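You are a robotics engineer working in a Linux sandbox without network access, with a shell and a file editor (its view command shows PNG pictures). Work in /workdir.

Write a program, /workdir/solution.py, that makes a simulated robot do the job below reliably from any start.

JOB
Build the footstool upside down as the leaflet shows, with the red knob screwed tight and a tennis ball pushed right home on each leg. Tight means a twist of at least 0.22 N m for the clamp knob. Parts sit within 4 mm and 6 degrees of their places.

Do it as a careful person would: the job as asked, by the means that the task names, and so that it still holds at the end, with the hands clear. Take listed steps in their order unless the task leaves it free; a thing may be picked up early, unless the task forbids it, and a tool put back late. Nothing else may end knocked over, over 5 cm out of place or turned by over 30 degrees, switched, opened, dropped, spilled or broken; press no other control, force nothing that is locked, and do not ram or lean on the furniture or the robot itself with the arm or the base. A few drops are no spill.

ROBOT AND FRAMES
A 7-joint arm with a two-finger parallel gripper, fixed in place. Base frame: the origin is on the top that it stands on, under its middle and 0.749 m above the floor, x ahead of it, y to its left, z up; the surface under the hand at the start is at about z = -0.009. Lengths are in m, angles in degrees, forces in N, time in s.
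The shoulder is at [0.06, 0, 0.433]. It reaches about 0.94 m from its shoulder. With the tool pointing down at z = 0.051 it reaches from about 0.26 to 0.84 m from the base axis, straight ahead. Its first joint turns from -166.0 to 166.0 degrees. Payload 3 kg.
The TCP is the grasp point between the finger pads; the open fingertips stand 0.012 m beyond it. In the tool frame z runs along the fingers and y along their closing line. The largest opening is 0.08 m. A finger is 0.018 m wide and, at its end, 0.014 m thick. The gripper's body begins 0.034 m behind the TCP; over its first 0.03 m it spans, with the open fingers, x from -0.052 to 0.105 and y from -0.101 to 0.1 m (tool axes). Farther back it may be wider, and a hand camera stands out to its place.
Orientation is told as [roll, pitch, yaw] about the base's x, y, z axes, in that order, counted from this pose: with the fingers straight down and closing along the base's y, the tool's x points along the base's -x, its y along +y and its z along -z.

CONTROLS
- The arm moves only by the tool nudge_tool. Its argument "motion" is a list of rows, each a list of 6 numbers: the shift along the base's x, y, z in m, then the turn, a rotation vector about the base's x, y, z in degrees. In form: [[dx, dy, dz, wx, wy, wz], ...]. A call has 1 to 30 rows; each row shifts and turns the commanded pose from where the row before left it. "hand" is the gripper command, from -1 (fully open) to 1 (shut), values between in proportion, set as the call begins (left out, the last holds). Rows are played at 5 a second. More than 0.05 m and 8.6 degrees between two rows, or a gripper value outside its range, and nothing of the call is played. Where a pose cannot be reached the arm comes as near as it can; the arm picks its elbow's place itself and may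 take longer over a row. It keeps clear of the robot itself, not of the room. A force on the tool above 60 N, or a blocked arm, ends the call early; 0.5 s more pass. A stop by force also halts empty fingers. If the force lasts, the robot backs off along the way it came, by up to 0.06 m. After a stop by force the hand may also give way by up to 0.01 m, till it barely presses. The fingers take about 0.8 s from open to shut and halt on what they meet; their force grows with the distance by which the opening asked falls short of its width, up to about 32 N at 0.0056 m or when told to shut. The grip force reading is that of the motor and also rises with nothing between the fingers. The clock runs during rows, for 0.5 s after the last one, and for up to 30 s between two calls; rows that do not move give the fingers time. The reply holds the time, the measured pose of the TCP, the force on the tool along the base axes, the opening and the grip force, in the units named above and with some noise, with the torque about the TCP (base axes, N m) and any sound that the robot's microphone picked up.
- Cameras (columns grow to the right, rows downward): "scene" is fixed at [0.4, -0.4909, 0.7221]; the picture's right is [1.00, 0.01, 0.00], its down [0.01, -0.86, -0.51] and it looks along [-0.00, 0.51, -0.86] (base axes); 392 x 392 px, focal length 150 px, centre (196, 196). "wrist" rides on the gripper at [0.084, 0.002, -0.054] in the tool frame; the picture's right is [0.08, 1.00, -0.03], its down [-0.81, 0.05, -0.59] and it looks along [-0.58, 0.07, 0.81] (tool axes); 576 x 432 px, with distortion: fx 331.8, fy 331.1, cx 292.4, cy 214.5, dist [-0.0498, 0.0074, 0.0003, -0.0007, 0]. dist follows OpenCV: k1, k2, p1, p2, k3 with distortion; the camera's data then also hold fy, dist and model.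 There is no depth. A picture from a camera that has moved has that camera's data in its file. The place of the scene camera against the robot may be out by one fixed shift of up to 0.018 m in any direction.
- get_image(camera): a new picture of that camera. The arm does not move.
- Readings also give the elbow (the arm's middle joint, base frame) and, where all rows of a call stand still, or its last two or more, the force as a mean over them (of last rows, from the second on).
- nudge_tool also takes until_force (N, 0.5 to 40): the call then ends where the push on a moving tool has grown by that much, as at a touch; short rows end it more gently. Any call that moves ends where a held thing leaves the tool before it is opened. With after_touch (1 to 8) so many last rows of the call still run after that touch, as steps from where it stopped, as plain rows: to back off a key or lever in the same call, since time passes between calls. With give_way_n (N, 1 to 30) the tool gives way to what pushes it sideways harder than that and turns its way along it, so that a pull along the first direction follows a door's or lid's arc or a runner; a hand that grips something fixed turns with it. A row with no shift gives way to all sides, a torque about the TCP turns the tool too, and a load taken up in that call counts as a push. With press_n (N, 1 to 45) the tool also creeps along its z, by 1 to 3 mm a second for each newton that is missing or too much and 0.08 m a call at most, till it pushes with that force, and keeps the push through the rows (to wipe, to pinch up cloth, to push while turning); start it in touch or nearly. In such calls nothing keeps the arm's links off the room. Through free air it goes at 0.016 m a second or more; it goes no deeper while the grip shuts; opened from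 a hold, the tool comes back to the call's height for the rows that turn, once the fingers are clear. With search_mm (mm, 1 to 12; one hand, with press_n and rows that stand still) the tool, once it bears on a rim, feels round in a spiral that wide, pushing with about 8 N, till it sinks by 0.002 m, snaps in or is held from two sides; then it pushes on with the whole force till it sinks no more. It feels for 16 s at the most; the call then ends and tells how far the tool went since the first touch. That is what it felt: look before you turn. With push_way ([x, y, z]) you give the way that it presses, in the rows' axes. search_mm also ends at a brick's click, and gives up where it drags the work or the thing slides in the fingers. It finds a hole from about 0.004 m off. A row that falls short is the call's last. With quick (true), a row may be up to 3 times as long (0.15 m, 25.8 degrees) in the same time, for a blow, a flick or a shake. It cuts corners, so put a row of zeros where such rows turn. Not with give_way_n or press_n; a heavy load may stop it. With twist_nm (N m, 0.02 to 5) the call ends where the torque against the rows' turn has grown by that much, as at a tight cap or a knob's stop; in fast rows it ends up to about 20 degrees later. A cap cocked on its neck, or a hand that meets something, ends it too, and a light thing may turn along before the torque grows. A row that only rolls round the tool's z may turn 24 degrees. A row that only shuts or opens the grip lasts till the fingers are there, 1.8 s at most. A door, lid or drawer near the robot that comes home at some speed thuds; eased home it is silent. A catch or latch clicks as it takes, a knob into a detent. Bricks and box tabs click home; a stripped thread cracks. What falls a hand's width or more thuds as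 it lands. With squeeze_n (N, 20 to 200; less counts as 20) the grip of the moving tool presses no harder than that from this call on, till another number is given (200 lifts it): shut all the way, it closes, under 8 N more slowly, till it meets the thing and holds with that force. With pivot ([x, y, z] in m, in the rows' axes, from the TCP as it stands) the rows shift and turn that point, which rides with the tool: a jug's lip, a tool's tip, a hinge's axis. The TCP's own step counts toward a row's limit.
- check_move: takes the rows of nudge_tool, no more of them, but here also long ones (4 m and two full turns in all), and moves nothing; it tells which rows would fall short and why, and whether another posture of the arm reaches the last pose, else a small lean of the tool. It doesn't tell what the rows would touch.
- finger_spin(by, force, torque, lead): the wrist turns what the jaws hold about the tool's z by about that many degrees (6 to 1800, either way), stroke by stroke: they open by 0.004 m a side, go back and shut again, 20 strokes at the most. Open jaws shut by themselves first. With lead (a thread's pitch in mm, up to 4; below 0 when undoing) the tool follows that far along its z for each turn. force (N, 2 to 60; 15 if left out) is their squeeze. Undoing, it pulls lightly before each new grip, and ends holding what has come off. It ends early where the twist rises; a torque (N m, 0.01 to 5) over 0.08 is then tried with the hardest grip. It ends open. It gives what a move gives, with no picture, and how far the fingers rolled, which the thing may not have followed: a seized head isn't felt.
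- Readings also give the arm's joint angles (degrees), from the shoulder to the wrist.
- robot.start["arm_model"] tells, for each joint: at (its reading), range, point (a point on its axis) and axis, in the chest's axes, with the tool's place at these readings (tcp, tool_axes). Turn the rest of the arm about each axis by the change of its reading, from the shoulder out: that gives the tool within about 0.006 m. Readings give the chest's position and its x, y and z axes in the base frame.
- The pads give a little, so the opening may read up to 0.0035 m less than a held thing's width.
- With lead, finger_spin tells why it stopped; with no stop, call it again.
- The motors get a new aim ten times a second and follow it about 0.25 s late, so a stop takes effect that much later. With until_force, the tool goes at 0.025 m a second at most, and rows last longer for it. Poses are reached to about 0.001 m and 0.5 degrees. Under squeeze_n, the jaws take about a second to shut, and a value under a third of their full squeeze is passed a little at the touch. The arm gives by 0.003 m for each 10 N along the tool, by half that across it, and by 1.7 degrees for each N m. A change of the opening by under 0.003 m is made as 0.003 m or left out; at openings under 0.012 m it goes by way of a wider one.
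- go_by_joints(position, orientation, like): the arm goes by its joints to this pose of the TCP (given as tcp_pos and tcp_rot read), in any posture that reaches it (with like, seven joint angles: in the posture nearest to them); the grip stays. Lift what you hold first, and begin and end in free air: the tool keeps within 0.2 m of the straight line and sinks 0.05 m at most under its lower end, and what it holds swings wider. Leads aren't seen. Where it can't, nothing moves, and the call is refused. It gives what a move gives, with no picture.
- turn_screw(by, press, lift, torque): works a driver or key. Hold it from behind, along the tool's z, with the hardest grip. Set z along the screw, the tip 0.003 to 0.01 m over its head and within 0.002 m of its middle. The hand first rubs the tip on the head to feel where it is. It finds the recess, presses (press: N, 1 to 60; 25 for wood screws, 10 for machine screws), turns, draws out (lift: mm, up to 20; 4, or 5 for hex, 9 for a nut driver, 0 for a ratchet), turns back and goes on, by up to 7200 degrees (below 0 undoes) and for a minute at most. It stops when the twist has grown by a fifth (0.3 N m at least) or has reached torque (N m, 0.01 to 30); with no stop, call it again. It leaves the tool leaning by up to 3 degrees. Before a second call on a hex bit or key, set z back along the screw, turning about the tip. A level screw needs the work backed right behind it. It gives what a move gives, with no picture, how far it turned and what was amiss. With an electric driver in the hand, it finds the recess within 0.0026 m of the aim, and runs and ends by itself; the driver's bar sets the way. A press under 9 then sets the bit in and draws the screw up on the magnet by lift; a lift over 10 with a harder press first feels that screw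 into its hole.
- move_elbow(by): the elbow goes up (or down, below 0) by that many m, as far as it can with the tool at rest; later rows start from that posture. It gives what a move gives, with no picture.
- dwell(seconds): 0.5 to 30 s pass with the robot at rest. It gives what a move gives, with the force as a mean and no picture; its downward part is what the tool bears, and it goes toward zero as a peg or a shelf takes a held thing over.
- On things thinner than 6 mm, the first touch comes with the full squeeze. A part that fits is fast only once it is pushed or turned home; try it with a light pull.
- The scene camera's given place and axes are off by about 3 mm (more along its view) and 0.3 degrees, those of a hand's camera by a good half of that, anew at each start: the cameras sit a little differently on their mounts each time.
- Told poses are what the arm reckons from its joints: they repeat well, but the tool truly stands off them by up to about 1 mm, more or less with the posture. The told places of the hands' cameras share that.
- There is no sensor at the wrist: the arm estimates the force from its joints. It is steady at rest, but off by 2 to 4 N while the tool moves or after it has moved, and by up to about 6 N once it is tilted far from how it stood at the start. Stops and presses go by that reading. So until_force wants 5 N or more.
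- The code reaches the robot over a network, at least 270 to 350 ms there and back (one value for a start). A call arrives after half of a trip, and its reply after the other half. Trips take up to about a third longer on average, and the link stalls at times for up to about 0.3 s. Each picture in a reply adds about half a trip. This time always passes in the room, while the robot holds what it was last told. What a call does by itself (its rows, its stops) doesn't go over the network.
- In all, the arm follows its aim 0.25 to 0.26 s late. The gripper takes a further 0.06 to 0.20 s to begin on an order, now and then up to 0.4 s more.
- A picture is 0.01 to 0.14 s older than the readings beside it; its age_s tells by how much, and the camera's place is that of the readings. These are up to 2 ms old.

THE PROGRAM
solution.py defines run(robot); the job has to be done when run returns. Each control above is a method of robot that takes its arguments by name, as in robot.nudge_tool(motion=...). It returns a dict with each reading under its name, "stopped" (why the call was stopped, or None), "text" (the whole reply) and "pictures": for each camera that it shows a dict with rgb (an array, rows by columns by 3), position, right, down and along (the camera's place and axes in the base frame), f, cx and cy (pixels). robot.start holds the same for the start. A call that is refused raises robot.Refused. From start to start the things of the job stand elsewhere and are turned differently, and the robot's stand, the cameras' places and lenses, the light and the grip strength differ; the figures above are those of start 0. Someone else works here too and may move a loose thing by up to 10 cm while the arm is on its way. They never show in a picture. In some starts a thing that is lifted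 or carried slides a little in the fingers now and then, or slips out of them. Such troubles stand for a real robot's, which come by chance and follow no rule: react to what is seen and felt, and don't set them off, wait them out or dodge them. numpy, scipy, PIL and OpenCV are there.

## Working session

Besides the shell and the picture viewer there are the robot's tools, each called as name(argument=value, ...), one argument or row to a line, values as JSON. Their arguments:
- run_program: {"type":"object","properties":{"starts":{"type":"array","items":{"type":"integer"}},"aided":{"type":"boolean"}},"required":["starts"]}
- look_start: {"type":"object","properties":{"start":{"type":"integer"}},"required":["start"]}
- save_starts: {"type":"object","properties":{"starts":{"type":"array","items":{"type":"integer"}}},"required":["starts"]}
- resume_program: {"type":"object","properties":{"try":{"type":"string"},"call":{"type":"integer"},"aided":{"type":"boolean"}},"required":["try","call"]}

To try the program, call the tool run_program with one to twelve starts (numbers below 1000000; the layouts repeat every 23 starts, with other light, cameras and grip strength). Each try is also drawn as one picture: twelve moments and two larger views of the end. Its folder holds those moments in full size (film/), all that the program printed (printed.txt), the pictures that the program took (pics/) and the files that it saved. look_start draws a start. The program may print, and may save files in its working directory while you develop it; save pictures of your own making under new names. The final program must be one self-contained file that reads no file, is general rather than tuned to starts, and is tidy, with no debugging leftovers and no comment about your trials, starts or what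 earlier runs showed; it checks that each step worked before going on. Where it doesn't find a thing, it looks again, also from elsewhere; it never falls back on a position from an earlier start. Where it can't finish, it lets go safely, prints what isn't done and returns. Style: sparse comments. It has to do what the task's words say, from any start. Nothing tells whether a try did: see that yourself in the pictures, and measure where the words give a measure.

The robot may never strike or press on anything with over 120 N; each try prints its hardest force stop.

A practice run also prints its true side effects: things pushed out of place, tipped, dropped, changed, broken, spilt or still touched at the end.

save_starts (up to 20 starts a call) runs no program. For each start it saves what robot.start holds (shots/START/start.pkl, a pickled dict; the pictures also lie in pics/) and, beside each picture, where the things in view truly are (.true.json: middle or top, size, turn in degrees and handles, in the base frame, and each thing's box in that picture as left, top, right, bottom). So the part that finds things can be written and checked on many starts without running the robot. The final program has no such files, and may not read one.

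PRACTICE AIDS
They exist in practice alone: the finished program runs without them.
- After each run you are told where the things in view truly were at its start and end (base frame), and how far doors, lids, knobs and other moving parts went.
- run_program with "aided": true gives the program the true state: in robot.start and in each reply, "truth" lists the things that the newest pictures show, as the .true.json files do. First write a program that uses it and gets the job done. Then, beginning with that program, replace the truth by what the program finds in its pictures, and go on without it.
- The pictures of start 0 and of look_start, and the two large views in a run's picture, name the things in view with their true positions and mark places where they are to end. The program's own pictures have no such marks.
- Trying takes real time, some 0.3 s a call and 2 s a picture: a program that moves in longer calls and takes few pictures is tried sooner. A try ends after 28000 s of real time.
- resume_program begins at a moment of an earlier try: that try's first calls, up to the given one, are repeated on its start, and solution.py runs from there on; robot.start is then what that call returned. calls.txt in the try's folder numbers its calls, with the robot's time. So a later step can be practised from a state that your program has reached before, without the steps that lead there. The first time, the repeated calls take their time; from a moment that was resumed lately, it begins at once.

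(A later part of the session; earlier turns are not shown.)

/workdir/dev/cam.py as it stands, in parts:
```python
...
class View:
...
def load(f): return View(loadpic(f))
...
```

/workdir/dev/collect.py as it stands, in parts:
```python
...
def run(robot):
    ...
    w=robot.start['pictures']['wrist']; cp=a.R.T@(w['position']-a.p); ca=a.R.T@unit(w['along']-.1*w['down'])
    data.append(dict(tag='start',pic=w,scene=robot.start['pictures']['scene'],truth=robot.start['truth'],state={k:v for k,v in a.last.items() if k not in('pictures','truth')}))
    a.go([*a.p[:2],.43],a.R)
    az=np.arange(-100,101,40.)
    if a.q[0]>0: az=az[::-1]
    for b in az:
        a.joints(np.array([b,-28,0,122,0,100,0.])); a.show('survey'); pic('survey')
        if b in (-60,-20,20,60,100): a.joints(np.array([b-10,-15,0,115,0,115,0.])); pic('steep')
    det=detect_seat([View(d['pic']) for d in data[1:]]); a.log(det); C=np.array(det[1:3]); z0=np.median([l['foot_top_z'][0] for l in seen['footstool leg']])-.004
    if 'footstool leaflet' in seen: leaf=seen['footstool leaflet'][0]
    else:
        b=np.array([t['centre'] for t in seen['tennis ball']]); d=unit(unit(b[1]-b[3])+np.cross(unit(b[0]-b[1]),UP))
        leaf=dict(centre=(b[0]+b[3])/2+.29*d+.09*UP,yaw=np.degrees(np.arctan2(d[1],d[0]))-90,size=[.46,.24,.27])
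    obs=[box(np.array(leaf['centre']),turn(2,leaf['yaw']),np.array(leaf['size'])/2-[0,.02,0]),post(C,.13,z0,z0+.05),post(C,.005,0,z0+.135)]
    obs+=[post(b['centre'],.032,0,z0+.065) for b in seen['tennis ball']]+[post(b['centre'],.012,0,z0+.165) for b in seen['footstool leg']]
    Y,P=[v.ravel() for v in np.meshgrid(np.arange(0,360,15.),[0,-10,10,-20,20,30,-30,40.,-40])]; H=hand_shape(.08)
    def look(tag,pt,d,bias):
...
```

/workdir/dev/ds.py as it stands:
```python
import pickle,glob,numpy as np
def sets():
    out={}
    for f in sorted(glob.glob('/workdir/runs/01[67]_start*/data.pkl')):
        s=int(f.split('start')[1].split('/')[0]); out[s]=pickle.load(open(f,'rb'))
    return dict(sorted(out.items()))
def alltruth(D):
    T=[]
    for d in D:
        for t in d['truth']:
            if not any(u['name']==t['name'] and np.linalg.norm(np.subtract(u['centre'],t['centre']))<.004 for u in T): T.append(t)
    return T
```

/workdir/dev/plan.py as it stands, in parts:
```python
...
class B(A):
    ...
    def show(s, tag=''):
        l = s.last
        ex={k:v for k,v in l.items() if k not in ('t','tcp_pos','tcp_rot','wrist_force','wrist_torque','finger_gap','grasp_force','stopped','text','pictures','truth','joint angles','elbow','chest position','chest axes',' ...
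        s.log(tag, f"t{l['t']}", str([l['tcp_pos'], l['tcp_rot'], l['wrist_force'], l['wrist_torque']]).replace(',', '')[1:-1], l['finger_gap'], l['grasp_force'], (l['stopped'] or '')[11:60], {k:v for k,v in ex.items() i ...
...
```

```bash
cd /workdir && python3 - <<'E'
import cv2,numpy as np,glob
def crop(f,x,y,w,s):
    im=cv2.imread(f); x=int(x);y=int(y)
    im=cv2.copyMakeBorder(im,200,200,200,200,0)[y+200-w:y+200+w,x+200-w:x+200+w]
    return cv2.resize(im,(s,s),interpolation=cv2.INTER_CUBIC)
P='runs/017_start0/pics/%03d_wrist.png'
r=[crop(P%43,105,140,50,400),crop(P%48,135,45,55,400),crop('runs/008_start18/pics/011_wrist.png',260,170,65,400),crop('runs/011_start18/pics/139_wrist.png',262,350,80,400)]
r2=[crop('runs/010_start18/pics/088_wrist.png',470,100,100,400),crop('runs/010_start18/pics/094_wrist.png',262,350,80,400),crop(P%34,378,160,50,400),crop('runs/008_start18/pics/018_wrist.png',440,90,70,400)]
import sys; sys.path.insert(0,'dev')
from ds import *; from cam import *
S=sets(); r3=[]
for s in (3,17,8,5):
    lf=[t for t in alltruth(S[s]) if 'leaflet' in t['name']][0]
    d=min([d for d in S[s] if d['tag'] in('survey','steep')],key=lambda d:np.linalg.norm(View(d['pic']).px(lf['centre'])-[288,180]) if (lf['centre']-d['pic']['position'])@d['pic']['along']>.3 else 1e9)
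    cv2.imwrite('tmp/t.png',d['pic']['rgb'][...,::-1]); r3.append(crop('tmp/t.png',*View(d['pic']).px(lf['centre']),190,400))
cv2.imwrite('tmp/a.png',np.vstack([np.hstack(r),np.hstack(r2),np.hstack(r3)]))
E
```

```text
(no output)
```

View /workdir/tmp/a.png

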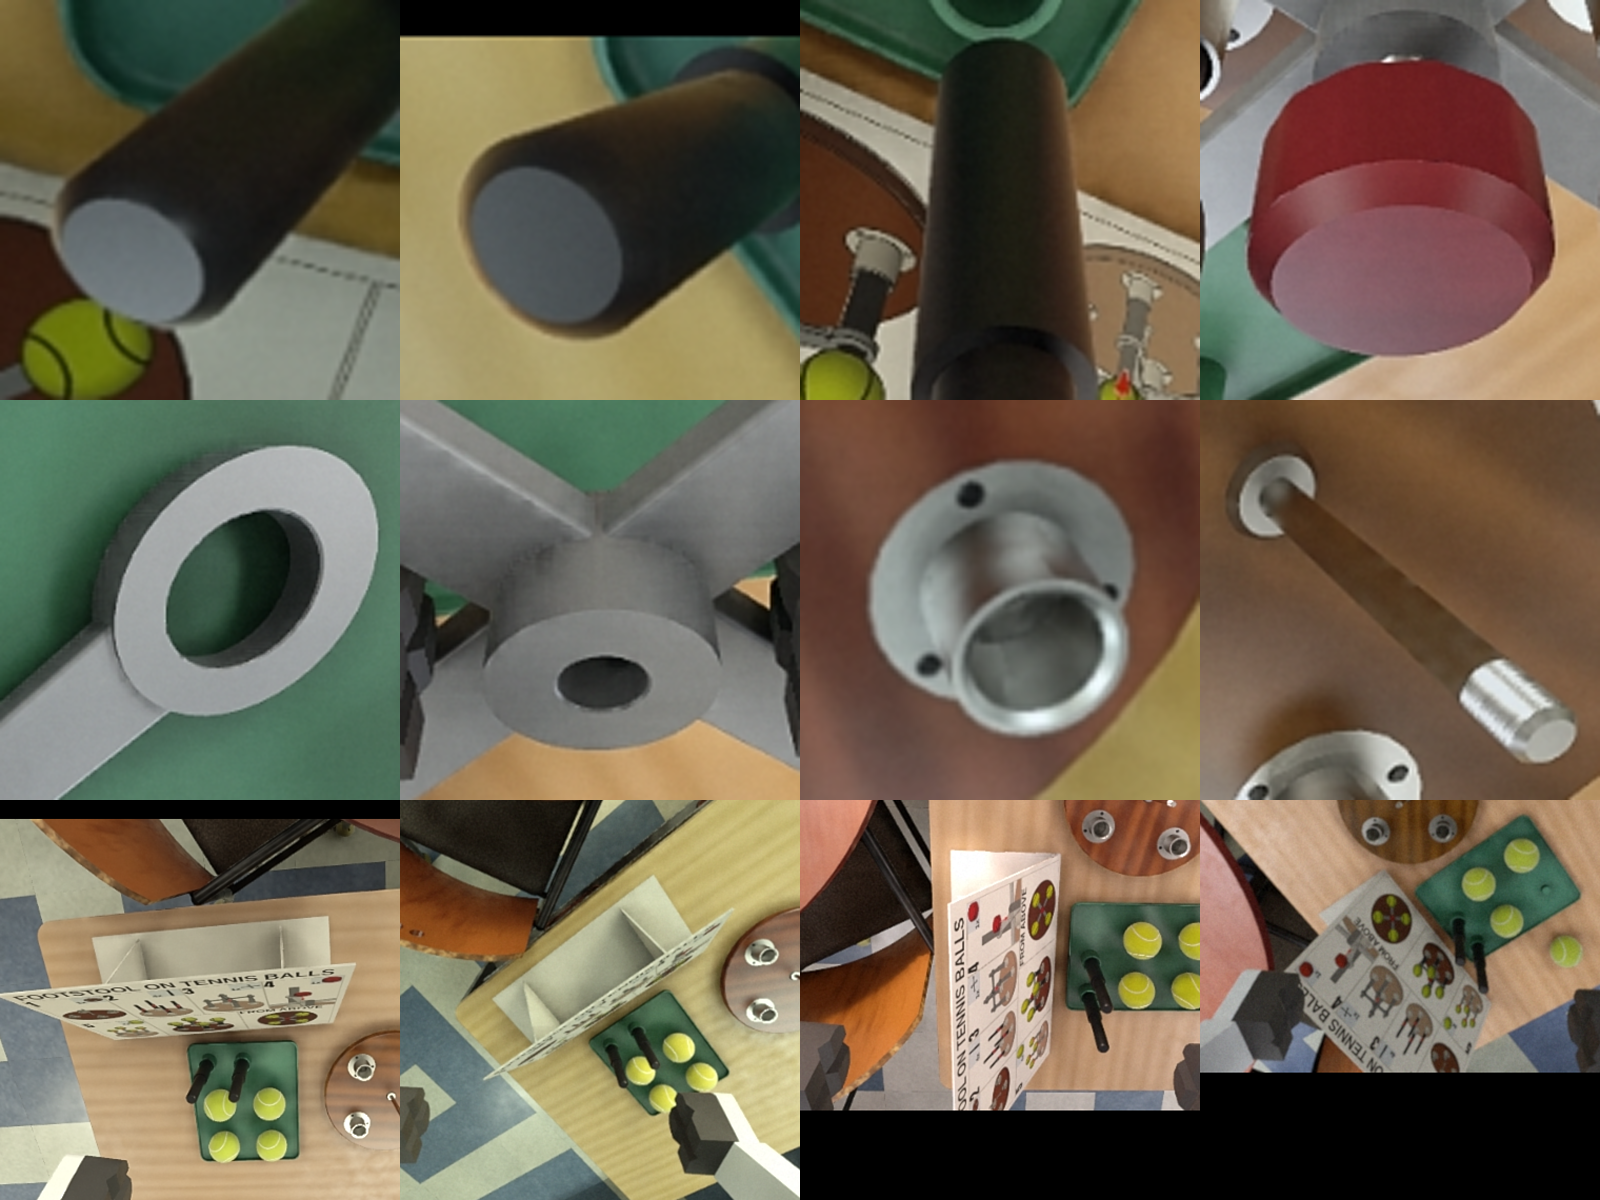

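```bash
mkdir -p /workdir/dev/src && cd /workdir/dev && cat > src/1_geometry.py <<'E'
"""Builds the footstool upside down: four legs, the cross brace, the clamp knob, four tennis balls."""
from dataclasses import dataclass, field, replace
from functools import cached_property

import cv2
import numpy as np
from scipy.spatial.transform import Rotation

UP = np.array([0.0, 0.0, 1.0])
DOWN = np.diag([-1.0, 1.0, -1.0])


# ---------------------------------------------------------------- geometry

def norm(v):
    return np.linalg.norm(v, axis=-1)


def unit(v):
    return v / np.maximum(norm(v), 1e-12)[..., None]


def dot(a, b):
    return np.sum(a * b, -1)


def apart(a, b):
    """Distance as seen from above."""
    return norm((a - b)[..., :2])


def at_height(p, z):
    return np.array([p[0], p[1], z])


def heading(v):
    return np.degrees(np.arctan2(v[..., 1], v[..., 0]))


def between(a, b):
    return np.degrees(np.arccos(np.clip(dot(a, b), -1, 1)))


def turn(axis, degrees):
    a = np.radians(degrees)
    i, j = (axis + 1) % 3, (axis + 2) % 3
    m = np.zeros(np.shape(a) + (3, 3))
    m[..., axis, axis] = 1
    m[..., i, i] = m[..., j, j] = np.cos(a)
    m[..., j, i] = np.sin(a)
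    m[..., i, j] = -np.sin(a)
    return m


def rotation(vector):
    return Rotation.from_rotvec(vector).as_matrix()


def swing(a, b):
    """The shortest rotation that takes direction a to direction b."""
    return rotation(unit(np.cross(a, b) + [1e-9, 0, 0]) * np.radians(between(a, b)))


def attitude(yaw, pitch):
    """Tool axes for a yaw and a lean about the closing line."""
    return turn(2, yaw) @ turn(1, pitch) @ DOWN


def circle(radius, z=0.0, count=48, start=0.0):
    return turn(2, start + np.arange(count) * 360 / count) @ np.array([radius, 0, z])


def combinations(*axes):
    return [a.ravel() for a in np.meshgrid(*axes, indexing='ij')]
E
cat > src/2_parts.py <<'E'
# ---------------------------------------------------------------- the parts, at scale 1, from the middle of their feet

SOCKETS = circle(0.088, count=4, start=45)
SEAT_RADIUS, SEAT_TOP, SOCKET_FLOOR, SOCKET_RIM, ROD_TOP = 0.13, 0.02, 0.023, 0.053, 0.132
LEG_LENGTH, LEG_SHOULDER = 0.154, 0.082
BRACE_HEIGHT = 0.015
KNOB_HEIGHT = 0.022
BALL_RADIUS, BALL_MIDDLE = 0.0315, 0.0285
TRAY_FLOOR = 0.004


def lathe(*profile):
    return np.vstack([circle(radius, z) for radius, z in profile])


def block(xs, ys, zs):
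    return np.stack(combinations(xs, ys, zs), -1)


def brace_pieces():
    section = block([0.0098, 0.016], [0], [0, 0.008])
    ring = [np.vstack([section @ turn(2, a + step).T for step in (0, 10, 20)]) for a in range(0, 360, 20)]
    arm = block([0, 0.075], [-0.0085, 0.0085], [0, 0.007])
    return ([lathe((0.012, 0), (0.012, BRACE_HEIGHT))] + [arm @ turn(2, heading(s)).T for s in SOCKETS]
            + [piece + s for s in SOCKETS for piece in ring])


# Each outline is that of a union of convex pieces. The seat is known by its sockets' flanges.
PIECES = {
    'seat': [lathe((0.026, SEAT_TOP), (0.026, 0.022)) + s for s in SOCKETS],
    'leg': [lathe((0.011, 0), (0.012, 0.001), (0.012, LEG_SHOULDER)),
            lathe((0.0092, LEG_SHOULDER), (0.0092, 0.15), (0.0065, LEG_LENGTH))],
    'brace': brace_pieces(),
    'knob': [lathe((0.0165, 0), (0.0165, 0.018), (0.0135, KNOB_HEIGHT))],
    'ball': [lathe(*[(BALL_RADIUS * np.sin(a), BALL_RADIUS * np.cos(a)) for a in np.linspace(0, np.pi, 25)])],
}
# Mirror-like pieces: they hide what is behind them, but give no outline.
MIRRORS = {
    'seat': [lathe((0.016, SEAT_TOP), (0.016, SOCKET_RIM)) + s for s in SOCKETS]
    + [lathe((0.004, SEAT_TOP), (0.004, ROD_TOP))],
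}
MIDDLE = {'seat': SEAT_TOP, 'leg': LEG_LENGTH / 2, 'brace': BRACE_HEIGHT / 2, 'knob': KNOB_HEIGHT / 2, 'ball': 0.0}


@dataclass(eq=False)
class Thing:
    """A part's pose. A ball counts from its centre, with its hole toward -z."""
    kind: str
    p: np.ndarray
    rot: np.ndarray = field(default_factory=lambda: np.eye(3))
    scale: float = 1.0
    support: float = 0.0

    def place(self, points):
        return self.p + self.scale * np.asarray(points) @ self.rot.T

    @property
    def axis(self):
        return self.rot[:, 2]

    @property
    def tilt(self):
        return between(self.axis, UP)

    @property
    def middle(self):
        return self.place(UP * MIDDLE[self.kind])

    def moved(self, rot, shift):
        return replace(self, p=rot @ self.p + shift, rot=rot @ self.rot)

    def varied(self, change):
        return replace(self, p=self.p + change[:3], rot=rotation(change[3:6]) @ self.rot, scale=self.scale + change[6])
E
cat > src/3_vision.py <<'E'
# ---------------------------------------------------------------- measuring in pictures

FINGER = [block([-0.011, 0.011], [-0.001, 0.016], [-0.013, 0.013]),
          np.vstack([block([-0.011, 0.011], [0, 0.017], [0.012]), block([-0.013, 0.013], [0, 0.029], [-0.025, -0.04])])]


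class View:
    """A picture of the wrist camera. `mount` corrects the camera's told place and axes; all views share it."""

    def __init__(self, picture, tcp, tool, gap, mount):
        self.rgb = cv2.GaussianBlur(np.asarray(picture['rgb'], np.float32), (0, 0), 0.7)
        self.size = np.array(self.rgb.shape[1::-1])
        self.told_eye = np.array(picture['position'], float)
        axes = np.array([picture['right'], picture['down'], picture['along']], float).T
        self.told_axes = Rotation.from_matrix(axes).as_matrix()
        self.focal = np.array([picture['f'], picture.get('fy', picture['f'])])
        self.centre = np.array([picture['cx'], picture['cy']]) - 0.5
        self.distortion = picture.get('dist', np.zeros(5))
        self.tcp, self.tool, self.mount = tcp, tool, mount
        self.fingers = [tcp + ((f + [0, gap / 2, 0]) * [1, side, 1]) @ tool.T for f in FINGER for side in (-1, 1)]

    @property
    def eye(self):
        return self.told_eye + self.told_axes @ self.mount[:3]

    def pixels(self, points, change=0.0):
        mount = self.mount + change
        c = ((points - self.told_eye) @ self.told_axes - mount[:3]) @ rotation(mount[3:])
        depth = np.maximum(c[..., 2], 0.01)
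        x, y = c[..., 0] / depth, c[..., 1] / depth
        k1, k2, p1, p2, k3 = self.distortion
        r = np.minimum(x * x + y * y, 2.0)
        gain = 1 + r * (k1 + r * (k2 + r * k3)) + 2 * (p1 * y + p2 * x)
        return np.stack([x * gain + p2 * r, y * gain + p1 * r], -1) * self.focal + self.centre

    def mask(self, pieces, margin=0):
        mask = np.zeros(self.rgb.shape[:2], np.uint8)
        for piece in pieces:
            cv2.fillConvexPoly(mask, cv2.convexHull(np.round(self.pixels(piece)).astype(np.int32)), 1)
        return cv2.dilate(mask, np.ones((2 * margin + 1,) * 2, np.uint8)) > 0

    @cached_property
    def blind(self):
        blind = self.mask(self.fingers, 4)
        blind[:3] = blind[-3:] = blind[:, :3] = blind[:, -3:] = True
        return blind

    @cached_property
    def cues(self):
        """For each kind a picture that is higher by about 1 or more on such a thing than around it."""
        light = np.log(self.rgb + 10)
        r, g, b = np.moveaxis(light, -1, 0)
        metal = (light.min(-1) - 0.6 * light.max(-1)) / 0.25
        return {'ball': (g - b - 1.5 * np.maximum(r - g, 0) - 1.5 * np.maximum(g - r - 0.15, 0)) / 0.35,
                'knob': (r - g - 0.5 * np.abs(g - b)) / 0.3,
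                'leg': -light.max(-1) / 0.5,
                'leaflet': np.minimum(light.min(-1) - light.max(-1), -0.15) / 0.2,
                'brace': metal, 'seat': metal}

    def nearest(self, image, uv):
        i = np.clip(np.round(uv), 0, self.size - 1).astype(int)
        return image[i[..., 1], i[..., 0]]

    def outline(self, thing, others=()):
        """Points on the thing's unhidden outline, and their outward normals in the picture."""
        pieces = [thing.place(piece) for piece in PIECES[thing.kind]]
        points, normals = [], []
        for piece in pieces:
            uv = self.pixels(piece)
            order = cv2.convexHull(uv.astype(np.float32), returnPoints=False)[:, 0]
            order = np.append(order, order[0])
            sides = np.diff(uv[order], axis=0)
            run = np.append(0, np.cumsum(norm(sides)))
            stations = np.arange(min(1.5, run[-1] / 2), run[-1], 3.0)
            points.append(np.stack([np.interp(stations, run, c) for c in piece[order].T], -1))
            normals.append(unit(sides[np.searchsorted(run, stations) - 1])[:, ::-1] * [1, -1])
        points, normals = np.vstack(points), np.vstack(normals)
        screens = [t.place(piece) for t in others for piece in PIECES[t.kind] if t.kind != 'seat']
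        screens += [t.place(piece) for t in (thing, *others) for piece in MIRRORS.get(t.kind, ())]
        uv = self.pixels(points)
        hidden = self.nearest(self.mask(pieces), uv + 2 * normals) | self.nearest(self.blind | self.mask(screens, 2), uv)
        return points[~hidden], normals[~hidden]

    def edges(self, kind, uv, normals, reach):
        """For each point, how far along its normal an edge of that kind of thing lies (NaN: nowhere)."""
        steps = np.arange(-reach - 3, reach + 3.1, 0.5)
        where = (uv[:, None] + steps[:, None] * normals[:, None]).astype(np.float32)
        colour, cue = (cv2.remap(image, where, None, cv2.INTER_CUBIC, borderMode=cv2.BORDER_REPLICATE)
                       for image in (self.rgb, self.cues[kind]))
        slope = norm(colour[:, 7:-5] - colour[:, 5:-7])
        total = np.cumsum(cue, 1)
        fall = (total[:, 5:-7] - total[:, :-12] - total[:, 11:-1] + total[:, 6:-6]) / 5
        before, here, after = slope[:, :-2], slope[:, 1:-1], slope[:, 2:]
        steps, fall = steps[7:-7], fall[:, 1:-1]
        merit = np.sqrt(here) * np.minimum(fall, 1.5) * np.exp(-(steps / reach) ** 2)
        merit *= (here >= before) & (here > after) & (here > 3) & (fall > 0.2)
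        peak = steps + 0.25 * (after - before) / np.maximum(2 * here - before - after, 1e-6)
        return np.where(merit.max(1) > 0, peak[np.arange(len(uv)), merit.argmax(1)], np.nan)


def leeway(across=0.02, height=0.0, lean=0.0, yaw=0.0, scale=0.0):
    return np.array([across, across, height, *np.radians([lean, lean, yaw]), scale])


def fit(guess, views, freedom, others=(), reach=0.006, calibrate=False):
    """Moves the guess till its outline lies on the pictures' edges; `support` is the share of it that does."""
    spread = np.append(freedom, calibrate * np.array([0.002, 0.002, 0.003, 0.003, 0.003, 0.003]))
    free = np.diag(spread)[spread > 0]
    x = np.zeros(len(free))
    support = 0.0
    for narrowing in (1, 1, 0.6, 0.35, 0.2, 0):
        thing = guess.varied(x @ free)
        matches, wanted = [], 0
        for view in views:
            points, normals = view.outline(thing, others)
            if len(points) < 8:
                continue
            uv = view.pixels(points, (x @ free)[7:])
            width = np.clip(round(narrowing * reach * view.focal[0] / norm(thing.middle - view.eye)), 3, 30)
            offsets = view.edges(thing.kind, uv, normals, width)
            ok = np.isfinite(offsets)
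            local = (points[ok] - thing.p) @ thing.rot / thing.scale
            matches.append((view, local, normals[ok], dot(uv, normals)[ok] + offsets[ok], np.full(ok.sum(), width / 4)))
            wanted += len(points)
        if sum(len(match[1]) for match in matches) < 10:
            return replace(guess, support=0.0)

        def misses(x):
            change = x @ free
            trial = guess.varied(change)
            return np.concatenate([dot(view.pixels(trial.place(local), change[7:]), normals) - goal
                                   for view, local, normals, goal, _ in matches])

        tolerance = np.concatenate([match[4] for match in matches])
        miss = misses(x)
        slopes = np.stack([misses(x + 1e-3 * e) - miss for e in np.eye(len(x))], -1) / 1e-3
        for _ in range(6):
            weighted = slopes.T * 0.25 / (1 + (miss / tolerance) ** 2)
            step = np.linalg.solve(weighted @ slopes + np.eye(len(x)), -weighted @ miss - x)
            x, miss = x + step, miss + slopes @ step
        support = np.sum(np.abs(miss) < 1.3) / wanted
    views[0].mount += (x @ free)[7:]
    return replace(guess.varied(x @ free), support=support)
E
cat > lib.py <<'E'
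import glob,os
_src=''.join(open(f).read()+'\n\n' for f in sorted(glob.glob('/workdir/dev/src/*.py')))
open('/workdir/dev/built.py','w').write(_src.rstrip()+'\n')
from built import *
from ds import *
np.set_printoptions(precision=2,suppress=True,linewidth=200)
def mkview(d,mount):
    st=d['state']; return View(d['pic'],np.array(st['tcp_pos']),Rotation.from_euler('xyz',st['tcp_rot'],degrees=True).as_matrix()@DOWN,st['finger_gap'],mount)
def truethings(T):
    k=[t for t in T if 'seat' in t['name']]; k=k[0]['size'][0]/.26 if k else 1
    out=[]
    for t in T:
        n=t['name'].split()[-1]
        if n=='tray': continue
        p=np.array([*t['centre'][:2],t['foot_top_z'][0]])
        if n=='ball': p[2]=t['foot_top_z'][1]-BALL_RADIUS*k
        out.append(Thing(n,p,turn(2,t['yaw']),k if n!='leaflet' else t['size'][0]/.405))
    return out
def overlay(v,things,others=(),s=3,crop=True,size=None):
    im=cv2.resize(np.clip(v.rgb,0,255).astype('u1')[...,::-1],None,fx=s,fy=s,interpolation=cv2.INTER_CUBIC); U=[]
    for t in things:
        P,N=v.outline(t,[o for o in others if o is not t])
        if not len(P): continue
        uv=v.pixels(P); o=v.edges(t.kind,uv,N,3); U.append(uv)
        for a,b in zip((uv+.5)*s-.5,o): cv2.circle(im,tuple(np.round(a).astype(int)),1,(0,255,0) if abs(b)<1.3 else (255,0,255),-1)
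    if crop and U:
        U=np.vstack(U)*s; c=(U.min(0)+U.max(0))/2; w=int((U.max(0)-U.min(0)).max()+60); im=cv2.getRectSubPix(im,(w,w),tuple(np.round(c)))
    return cv2.resize(im,size,interpolation=cv2.INTER_AREA) if size else im
def sheet(ims,cols,f='/workdir/tmp/a.png'):
    ims=list(ims)
    while len(ims)%cols: ims.append(ims[0]*0)
    cv2.imwrite(f,np.vstack([np.hstack(ims[i:i+cols]) for i in range(0,len(ims),cols)]))
E
cat > t1.py <<'E'
from lib import *
import time
S=sets(); ims=[]; M={}
for s,D in S.items():
    mount=np.zeros(6); V=[mkview(d,mount) for d in D]; T=truethings(alltruth(D))
    seat=[t for t in T if t.kind=='seat'][0]
    t0=time.time()
    f=fit(seat,V[1:],leeway(.02,.01,0,5,.04))
    f=fit(f,V[1:],leeway(.02,.01,0,5,.04),calibrate=True)
    print(s,'seat',(f.p-seat.p)*1e3,round(heading(f.rot[:,0]@seat.rot),2),round(f.scale,3),round(seat.scale,3),round(f.support,2),'mount',mount*1e3,round(time.time()-t0,1),sum(d['tag']=='seatspin' for d in D))
    M[s]=mount,f.scale,f.p
pickle.dump(M,open('mounts.pkl','wb'))
E
python3 t1.py
```

```text
0 seat [ 0.02 -0.32  2.7 ] -0.43 0.981 0.977 0.99 mount [-0.53  1.24  1.94  1.39  2.43  0.38] 1.9 3
2 seat [0.75 0.3  3.45] 0.02 1.037 1.035 0.96 mount [-0.55  0.76 -0.82  1.28 -1.14  0.27] 1.3 3
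3 seat [-0.76 -0.68  3.56] 0.01 0.965 0.962 0.97 mount [-1.18  1.27 -2.11 -3.56  1.19  1.51] 1.1 3
5 seat [ 0.53 -0.37  0.47] 0.66 1.04 1.027 0.98 mount [-0.62  2.05  1.12 -2.1   5.79  7.78] 1.3 3
6 seat [ 0.45 -1.53  2.25] -0.56 0.966 0.962 0.99 mount [-1.1   2.45 -1.56  0.76 -0.72 -0.46] 1.3 3
8 seat [-0.57 -0.85  3.46] 0.29 1.025 1.019 0.96 mount [ 0.45  2.35  1.04 -2.5  -0.58 -2.69] 1.1 3
9 seat [ 0.3  -0.13  1.5 ] -0.38 1.019 1.012 0.99 mount [-0.37  1.22 -1.46 -1.6   1.94 -2.51] 1.3 3
12 seat [ 0.4  -2.    3.15] 0.28 1.036 1.035 0.97 mount [ 1.05  0.47  1.12  0.86  4.52 -2.99] 1.0 3
14 seat [0.75 0.07 2.27] 0.31 1.002 0.996 0.99 mount [ 1.23  1.13  0.38 -1.17 -2.91 -1.2 ] 1.5 3
16 seat [0.94 0.94 2.69] 0.27 1.007 1.0 0.97 mount [ 1.28  1.67  0.48  2.49  2.26 -1.23] 1.2 3
17 seat [ 0.22 -0.56  0.63] -0.4 0.983 0.981 0.98 mount [-1.12  0.67 -3.35 -3.13 -1.59 -0.52] 0.8 0
19 seat [ 0.46 -1.06  2.12] -0.04 1.0 0.996 0.99 mount [-0.96  1.11  4.48 -1.57  1.6  -2.11] 1.5 3
21 seat [ 0.97 -0.56  3.43] -0.12 1.017 1.012 1.0 mount [ 0.57 -0.23 -1.71  0.36  3.25  0.33] 0.8 3
```

```bash
cd /workdir/dev && sed -i "s/SOCKETS = circle(0.088,/SOCKETS = circle(0.0884,/; s/\[lathe((0.026, SEAT_TOP), (0.026, 0.022)) + s/[circle(0.026, SOCKET_FLOOR) + s/" src/2_parts.py && cat >> t1.py <<'E'
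print(np.mean([m[0] for m in M.values()],0)*1e3,np.std([m[0] for m in M.values()],0)*1e3)
for s in (0,5,6):
    D=S[s]; V=[mkview(d,M[s][0]) for d in D]; seat=[t for t in truethings(alltruth(D)) if t.kind=='seat'][0]
    f=fit(seat,V[1:],leeway(.02,.01,0,5,.04))
    for d,v in zip(D,V):
        if len(v.outline(f)[0])>40:
            g=fit(f,[v],leeway(.02,0,0,5)); P,N=v.outline(g); o=v.edges('seat',v.pixels(P),N,3)
            print(s,d['tag'],np.round(d['state']['joint angles'][0]),(g.p-f.p)[:2]*1e3,round(heading(g.rot[:,0]@f.rot),2),len(P),np.nanmedian(o).round(2))
E
python3 t1.py
```

```text
0 seat [ 0.05 -0.3   0.23] -0.44 0.978 0.977 1.0 mount [-0.59  1.37  1.55  1.45  2.61  0.4 ] 1.5 3
2 seat [0.74 0.27 0.73] 0.02 1.034 1.035 1.0 mount [-0.47  0.83 -1.04  1.27 -1.29  0.18] 1.5 3
3 seat [-0.75 -0.71  0.99] 0.01 0.963 0.962 1.0 mount [-1.07  1.47 -2.17 -3.29  1.01  1.45] 1.1 3
5 seat [ 0.58 -0.32 -2.24] 0.67 1.038 1.027 0.98 mount [-0.64  1.97  0.94 -2.36  5.8   7.71] 1.4 3
6 seat [ 0.45 -1.53 -0.28] -0.58 0.963 0.962 1.0 mount [-1.1   2.49 -1.8   0.71 -0.73 -0.53] 1.4 3
8 seat [-0.52 -0.86  0.93] 0.3 1.022 1.019 1.0 mount [ 0.41  2.48  0.56 -2.45 -0.46 -2.58] 1.1 3
9 seat [ 0.24 -0.12 -1.26] -0.38 1.015 1.012 1.0 mount [-0.4   1.22 -1.71 -1.65  2.02 -2.57] 1.5 3
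12 seat [ 0.47 -1.96  0.65] 0.27 1.033 1.035 1.0 mount [ 1.15  0.71  0.78  0.91  4.38 -2.81] 1.0 3
14 seat [ 0.85  0.02 -0.25] 0.31 0.999 0.996 1.0 mount [ 1.23  1.14  0.09 -1.39 -2.86 -1.21] 1.4 3
16 seat [ 0.96  0.9  -0.17] 0.24 1.004 1.0 1.0 mount [ 1.26  1.68  0.47  2.49  2.26 -1.29] 0.9 3
17 seat [ 0.19 -0.49 -2.23] -0.37 0.98 0.981 1.0 mount [-1.2   0.61 -3.3  -3.18 -1.37 -0.54] 0.8 0
19 seat [ 0.5  -1.03 -0.67] -0.05 0.998 0.996 1.0 mount [-0.95  1.03  4.38 -1.79  1.57 -1.98] 1.5 3
21 seat [ 0.95 -0.48  0.59] -0.15 1.014 1.012 1.0 mount [ 0.59 -0.21 -1.85  0.29  3.3   0.26] 0.7 3
[-0.14  1.29 -0.24 -0.69  1.25 -0.27] [0.9  0.73 1.94 1.87 2.41 2.63]
0 steep 50.0 [0.08 0.48] 0.05 75 0.04
0 survey 20.0 [-0.26 -0.07] 0.01 63 0.04
0 steep 10.0 [-0.06  0.28] 0.02 80 0.04
0 survey -20.0 [-0.06 -0.16] 0.02 103 0.06
0 steep -30.0 [ 0.2  -0.16] 0.01 90 0.07
0 survey -62.0 [-0.41  0.1 ] -0.02 78 0.03
0 steep -65.0 [-0.14 -0.44] -0.02 69 0.02
0 seat -24.0 [-0.17 -0.05] 0.0 169 0.03
0 seatspin -82.0 [-0.1  -0.02] -0.01 169 -0.02
0 seatspin -82.0 [0.08 0.11] 0.0 172 -0.0
0 seatspin -82.0 [ 0.11 -0.08] -0.02 169 -0.03
0 leg -65.0 [0.26 0.12] -0.06 51 -0.01
0 knob -65.0 [0.19 0.02] -0.02 61 0.03
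5 start 57.0 [ 1.24 -0.42] 0.01 131 0.14
5 survey 100.0 [-0.36  0.25] -0.14 81 0.18
5 steep 94.0 [ 0.75 -0.51] -0.29 78 0.18
5 survey 59.0 [ 0.24 -0.13] -0.21 86 0.21
5 steep 50.0 [ 0.81 -0.61] -0.31 93 0.18
5 survey 20.0 [ 0.38 -0.14] -0.19 84 0.15
5 steep 10.0 [ 0.17 -0.83] -0.2 79 0.11
5 survey -19.0 [-0.66  0.05] -0.09 70 0.16
5 steep -31.0 [-0.21  0.05] -0.14 66 0.05
5 steep -65.0 [-0.37 -0.41] -0.27 49 0.09
5 seat 36.0 [-0.02 -0.15] -0.03 171 0.17
5 seatspin 37.0 [-0.01  0.13] 0.03 207 0.07
5 seatspin 32.0 [-0.08  0.03] 0.09 202 0.06
5 seatspin 47.0 [0.12 0.03] 0.06 222 0.09
5 brace -6.0 [-1.26 -0.48] 0.06 51 0.05
5 knob 2.0 [-0.92  0.29] 0.07 69 0.08
6 start 61.0 [ 0.22 -0.45] 0.07 105 0.03
6 survey 100.0 [-0.42 -0.3 ] 0.04 42 0.07
6 steep 94.0 [-0.14 -0.03] 0.07 74 0.05
6 survey 59.0 [-0.03  0.24] 0.07 75 0.03
6 steep 51.0 [-0.17 -0.01] 0.09 80 0.05
6 survey 20.0 [-0.33 -0.21] 0.1 77 0.06
6 steep 10.0 [-0.23 -0.25] 0.12 72 0.04
6 survey -19.0 [-0.05 -0.2 ] 0.08 69 0.07
6 steep -30.0 [-0.33 -0.3 ] 0.18 45 0.1
6 seat 28.0 [0.11 0.14] -0.01 182 0.03
6 seatspin 36.0 [0.03 0.12] -0.01 170 -0.02
6 seatspin 32.0 [ 0.09 -0.07] -0.02 178 0.04
6 seatspin 32.0 [-0.12 -0.06] -0.02 188 -0.01
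6 brace 73.0 [ 0.61 -0.37] 0.08 72 0.06
6 knob 30.0 [0.1  0.21] 0.02 41 0.01
```

```bash
cd /workdir/dev && python3 - <<'E'
from lib import *
S=sets()
for s,D in S.items():
    T=alltruth(D); o={}
    for t in T: o[t['name'].split()[-1]]=(t['size'],t['foot_top_z'])
    print(s,*[f"{n} {o[n][0][0]} {o[n][0][2]}" for n in('seat','leg','brace','ball','knob')],o['seat'][1][0],D[0]['pic']['f'],D[0]['pic']['dist'])
E
cat > t2.py <<'E'
from lib import *
import sys
S=sets(); M=pickle.load(open('mounts.pkl','rb')); kind=sys.argv[1]; ims=[]; E=[]
for s,D in S.items():
    V=[mkview(d,M[s][0]) for d in D]; T=[replace(t,scale=M[s][1]) for t in truethings(alltruth(D)) if t.kind!='leaflet']
    for d,v in zip(D,V):
        if d['tag']!=kind: continue
        t=min([t for t in T if t.kind==kind],key=lambda t:norm(v.pixels(t.middle)-[288,180]))
        O=[o for o in T if o is not t]
        f=fit(t,V[1:],leeway(.02,.01,0,5*(kind=='brace'),.04),O)
        g=fit(t,[v],leeway(.02,.01,0,5*(kind=='brace')),O)
        E.append(np.r_[(f.p-t.p)*1e3,(f.scale/t.scale-1)*100,f.support,(g.p-t.p)@v.tool*1e3,g.support]); print(s,E[-1])
        ims.append(overlay(v,[replace(f,scale=t.scale)],O,size=(400,400)))
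print(np.mean(E,0),np.std(E,0)); sheet(ims[:12],4)
E
python3 t2.py leg
```

```text
0 seat 0.254 0.129 leg 0.024 0.15 brace 0.155 0.015 ball 0.061 0.058 knob 0.032 0.022 -0.009 331.8 [-0.05  0.01  0.   -0.    0.  ]
2 seat 0.269 0.136 leg 0.025 0.159 brace 0.164 0.016 ball 0.064 0.062 knob 0.034 0.023 -0.005 367.7 [-0.04  0.   -0.    0.    0.  ]
3 seat 0.25 0.127 leg 0.023 0.148 brace 0.153 0.015 ball 0.06 0.057 knob 0.031 0.021 -0.009 365.2 [-0.06  0.02 -0.   -0.    0.  ]
5 seat 0.267 0.136 leg 0.025 0.158 brace 0.163 0.016 ball 0.064 0.061 knob 0.034 0.023 -0.002 325.2 [-0.04  0.01  0.   -0.    0.  ]
6 seat 0.25 0.127 leg 0.023 0.148 brace 0.153 0.015 ball 0.06 0.057 knob 0.031 0.021 -0.005 363.1 [-0.02  0.01  0.    0.    0.  ]
8 seat 0.265 0.135 leg 0.025 0.157 brace 0.162 0.016 ball 0.064 0.061 knob 0.033 0.023 -0.003 379.2 [-0.01  0.   -0.    0.    0.  ]
9 seat 0.263 0.134 leg 0.024 0.156 brace 0.161 0.016 ball 0.063 0.06 knob 0.033 0.022 -0.003 344.5 [-0.05  0.02 -0.    0.    0.  ]
12 seat 0.269 0.136 leg 0.025 0.159 brace 0.164 0.016 ball 0.064 0.062 knob 0.034 0.023 -0.003 396.2 [-0.02 -0.01  0.   -0.    0.  ]
14 seat 0.259 0.131 leg 0.024 0.153 brace 0.158 0.015 ball 0.062 0.059 knob 0.033 0.022 0.0 367.2 [-0.04  0.01  0.   -0.    0.  ]
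16 seat 0.26 0.132 leg 0.024 0.154 brace 0.159 0.015 ball 0.062 0.06 knob 0.033 0.022 -0.005 387.2 [-0.03  0.02 -0.   -0.    0.  ]
17 seat 0.255 0.129 leg 0.024 0.151 brace 0.156 0.015 ball 0.061 0.058 knob 0.032 0.022 -0.007 315.4 [-0.    0.01  0.    0.    0.  ]
19 seat 0.259 0.131 leg 0.024 0.153 brace 0.158 0.015 ball 0.062 0.059 knob 0.033 0.022 -0.008 345.6 [-0.04 -0.    0.    0.    0.  ]
21 seat 0.263 0.134 leg 0.024 0.156 brace 0.161 0.016 ball 0.063 0.06 knob 0.033 0.022 -0.008 381.9 [-0.02  0.01 -0.    0.    0.  ]
0 [ 0.08 -0.14  3.56 -2.49  0.78 -2.11  0.18  2.58  0.71]
0 [-0.26  0.57  1.14 -1.11  0.86 -1.3   0.81  1.66  0.98]
2 [-0.46  0.15 12.05 -5.73  0.74 -3.75 -0.53  0.37  0.62]
2 [ 0.39 -0.46  5.19 -2.18  0.71 -2.24 -0.07  0.99  0.74]
3 [-0.2   0.14  5.45 -3.52  0.73 -3.88 -0.23  5.22  0.69]
3 [-0.45 -1.47  2.68 -1.72  0.72 -3.75  0.04  2.62  0.74]
5 [-0.12 -1.14  2.81 -3.28  0.69 -3.61 -1.52  8.54  0.71]
5 [ 0.65 -0.03  8.45 -6.5   0.66 -5.21 -1.37  9.91  0.8 ]
6 [ 0.35 -2.14 -7.32  3.25  0.65 -3.38 -0.18  3.25  0.71]
6 [-0.33 -0.56  1.1  -2.17  0.66 -0.81 -0.07  3.77  0.66]
8 [ 0.3  -0.29  4.64 -2.29  0.81 -2.02  0.58  2.72  0.75]
8 [-0.75  0.39 -4.54  0.09  0.56 -2.09  0.12  4.81  0.67]
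9 [-0.91 -0.33  4.36 -2.48  0.85 -1.82 -0.34  2.37  0.83]
9 [ 0.4   0.15  2.54 -1.82  0.65 -1.91 -0.26  2.94  0.74]
12 [ 0.28 -1.11  5.67 -3.63  0.7  -6.66  1.91  7.78  0.77]
12 [ 1.42 -0.95  4.78 -2.57  0.62 -1.25  0.9   2.96  0.75]
14 [ 0.86 -0.03  6.93 -3.94  0.75 -5.02  0.32  5.46  0.68]
14 [-0.85 -0.42  4.04 -2.14  0.71 -1.92 -0.44  2.45  0.74]
16 [ 1.02  0.13  0.63 -1.63  0.68 -2.16  0.55  4.93  0.81]
16 [ 0.62  1.24  1.11 -0.58  0.71 -1.05  0.47  3.59  0.66]
17 [-2.89 -2.95  3.32 -2.52  0.75 -6.96 -0.3   3.91  0.69]
17 [ 1.44  0.03  1.77 -2.39  0.77 -2.11  0.96  5.33  0.76]
19 [-0.2  -1.45 -4.97  0.14  0.77 -1.01  1.43  4.62  0.8 ]
19 [ 0.68 -0.75  2.95 -2.23  0.79 -4.26 -1.21  6.85  0.67]
21 [-1.6  -5.53  1.11  0.78  0.45 -3.55  4.07 -2.95  0.6 ]
21 [ 2.77 -2.08  0.91 -0.88  0.65  0.15  3.35  1.83  0.76]
[ 0.09 -0.73  2.71 -2.06  0.71 -2.83  0.35  3.79  0.73] [1.05 1.32 3.95 1.91 0.09 1.74 1.24 2.62 0.08]
```

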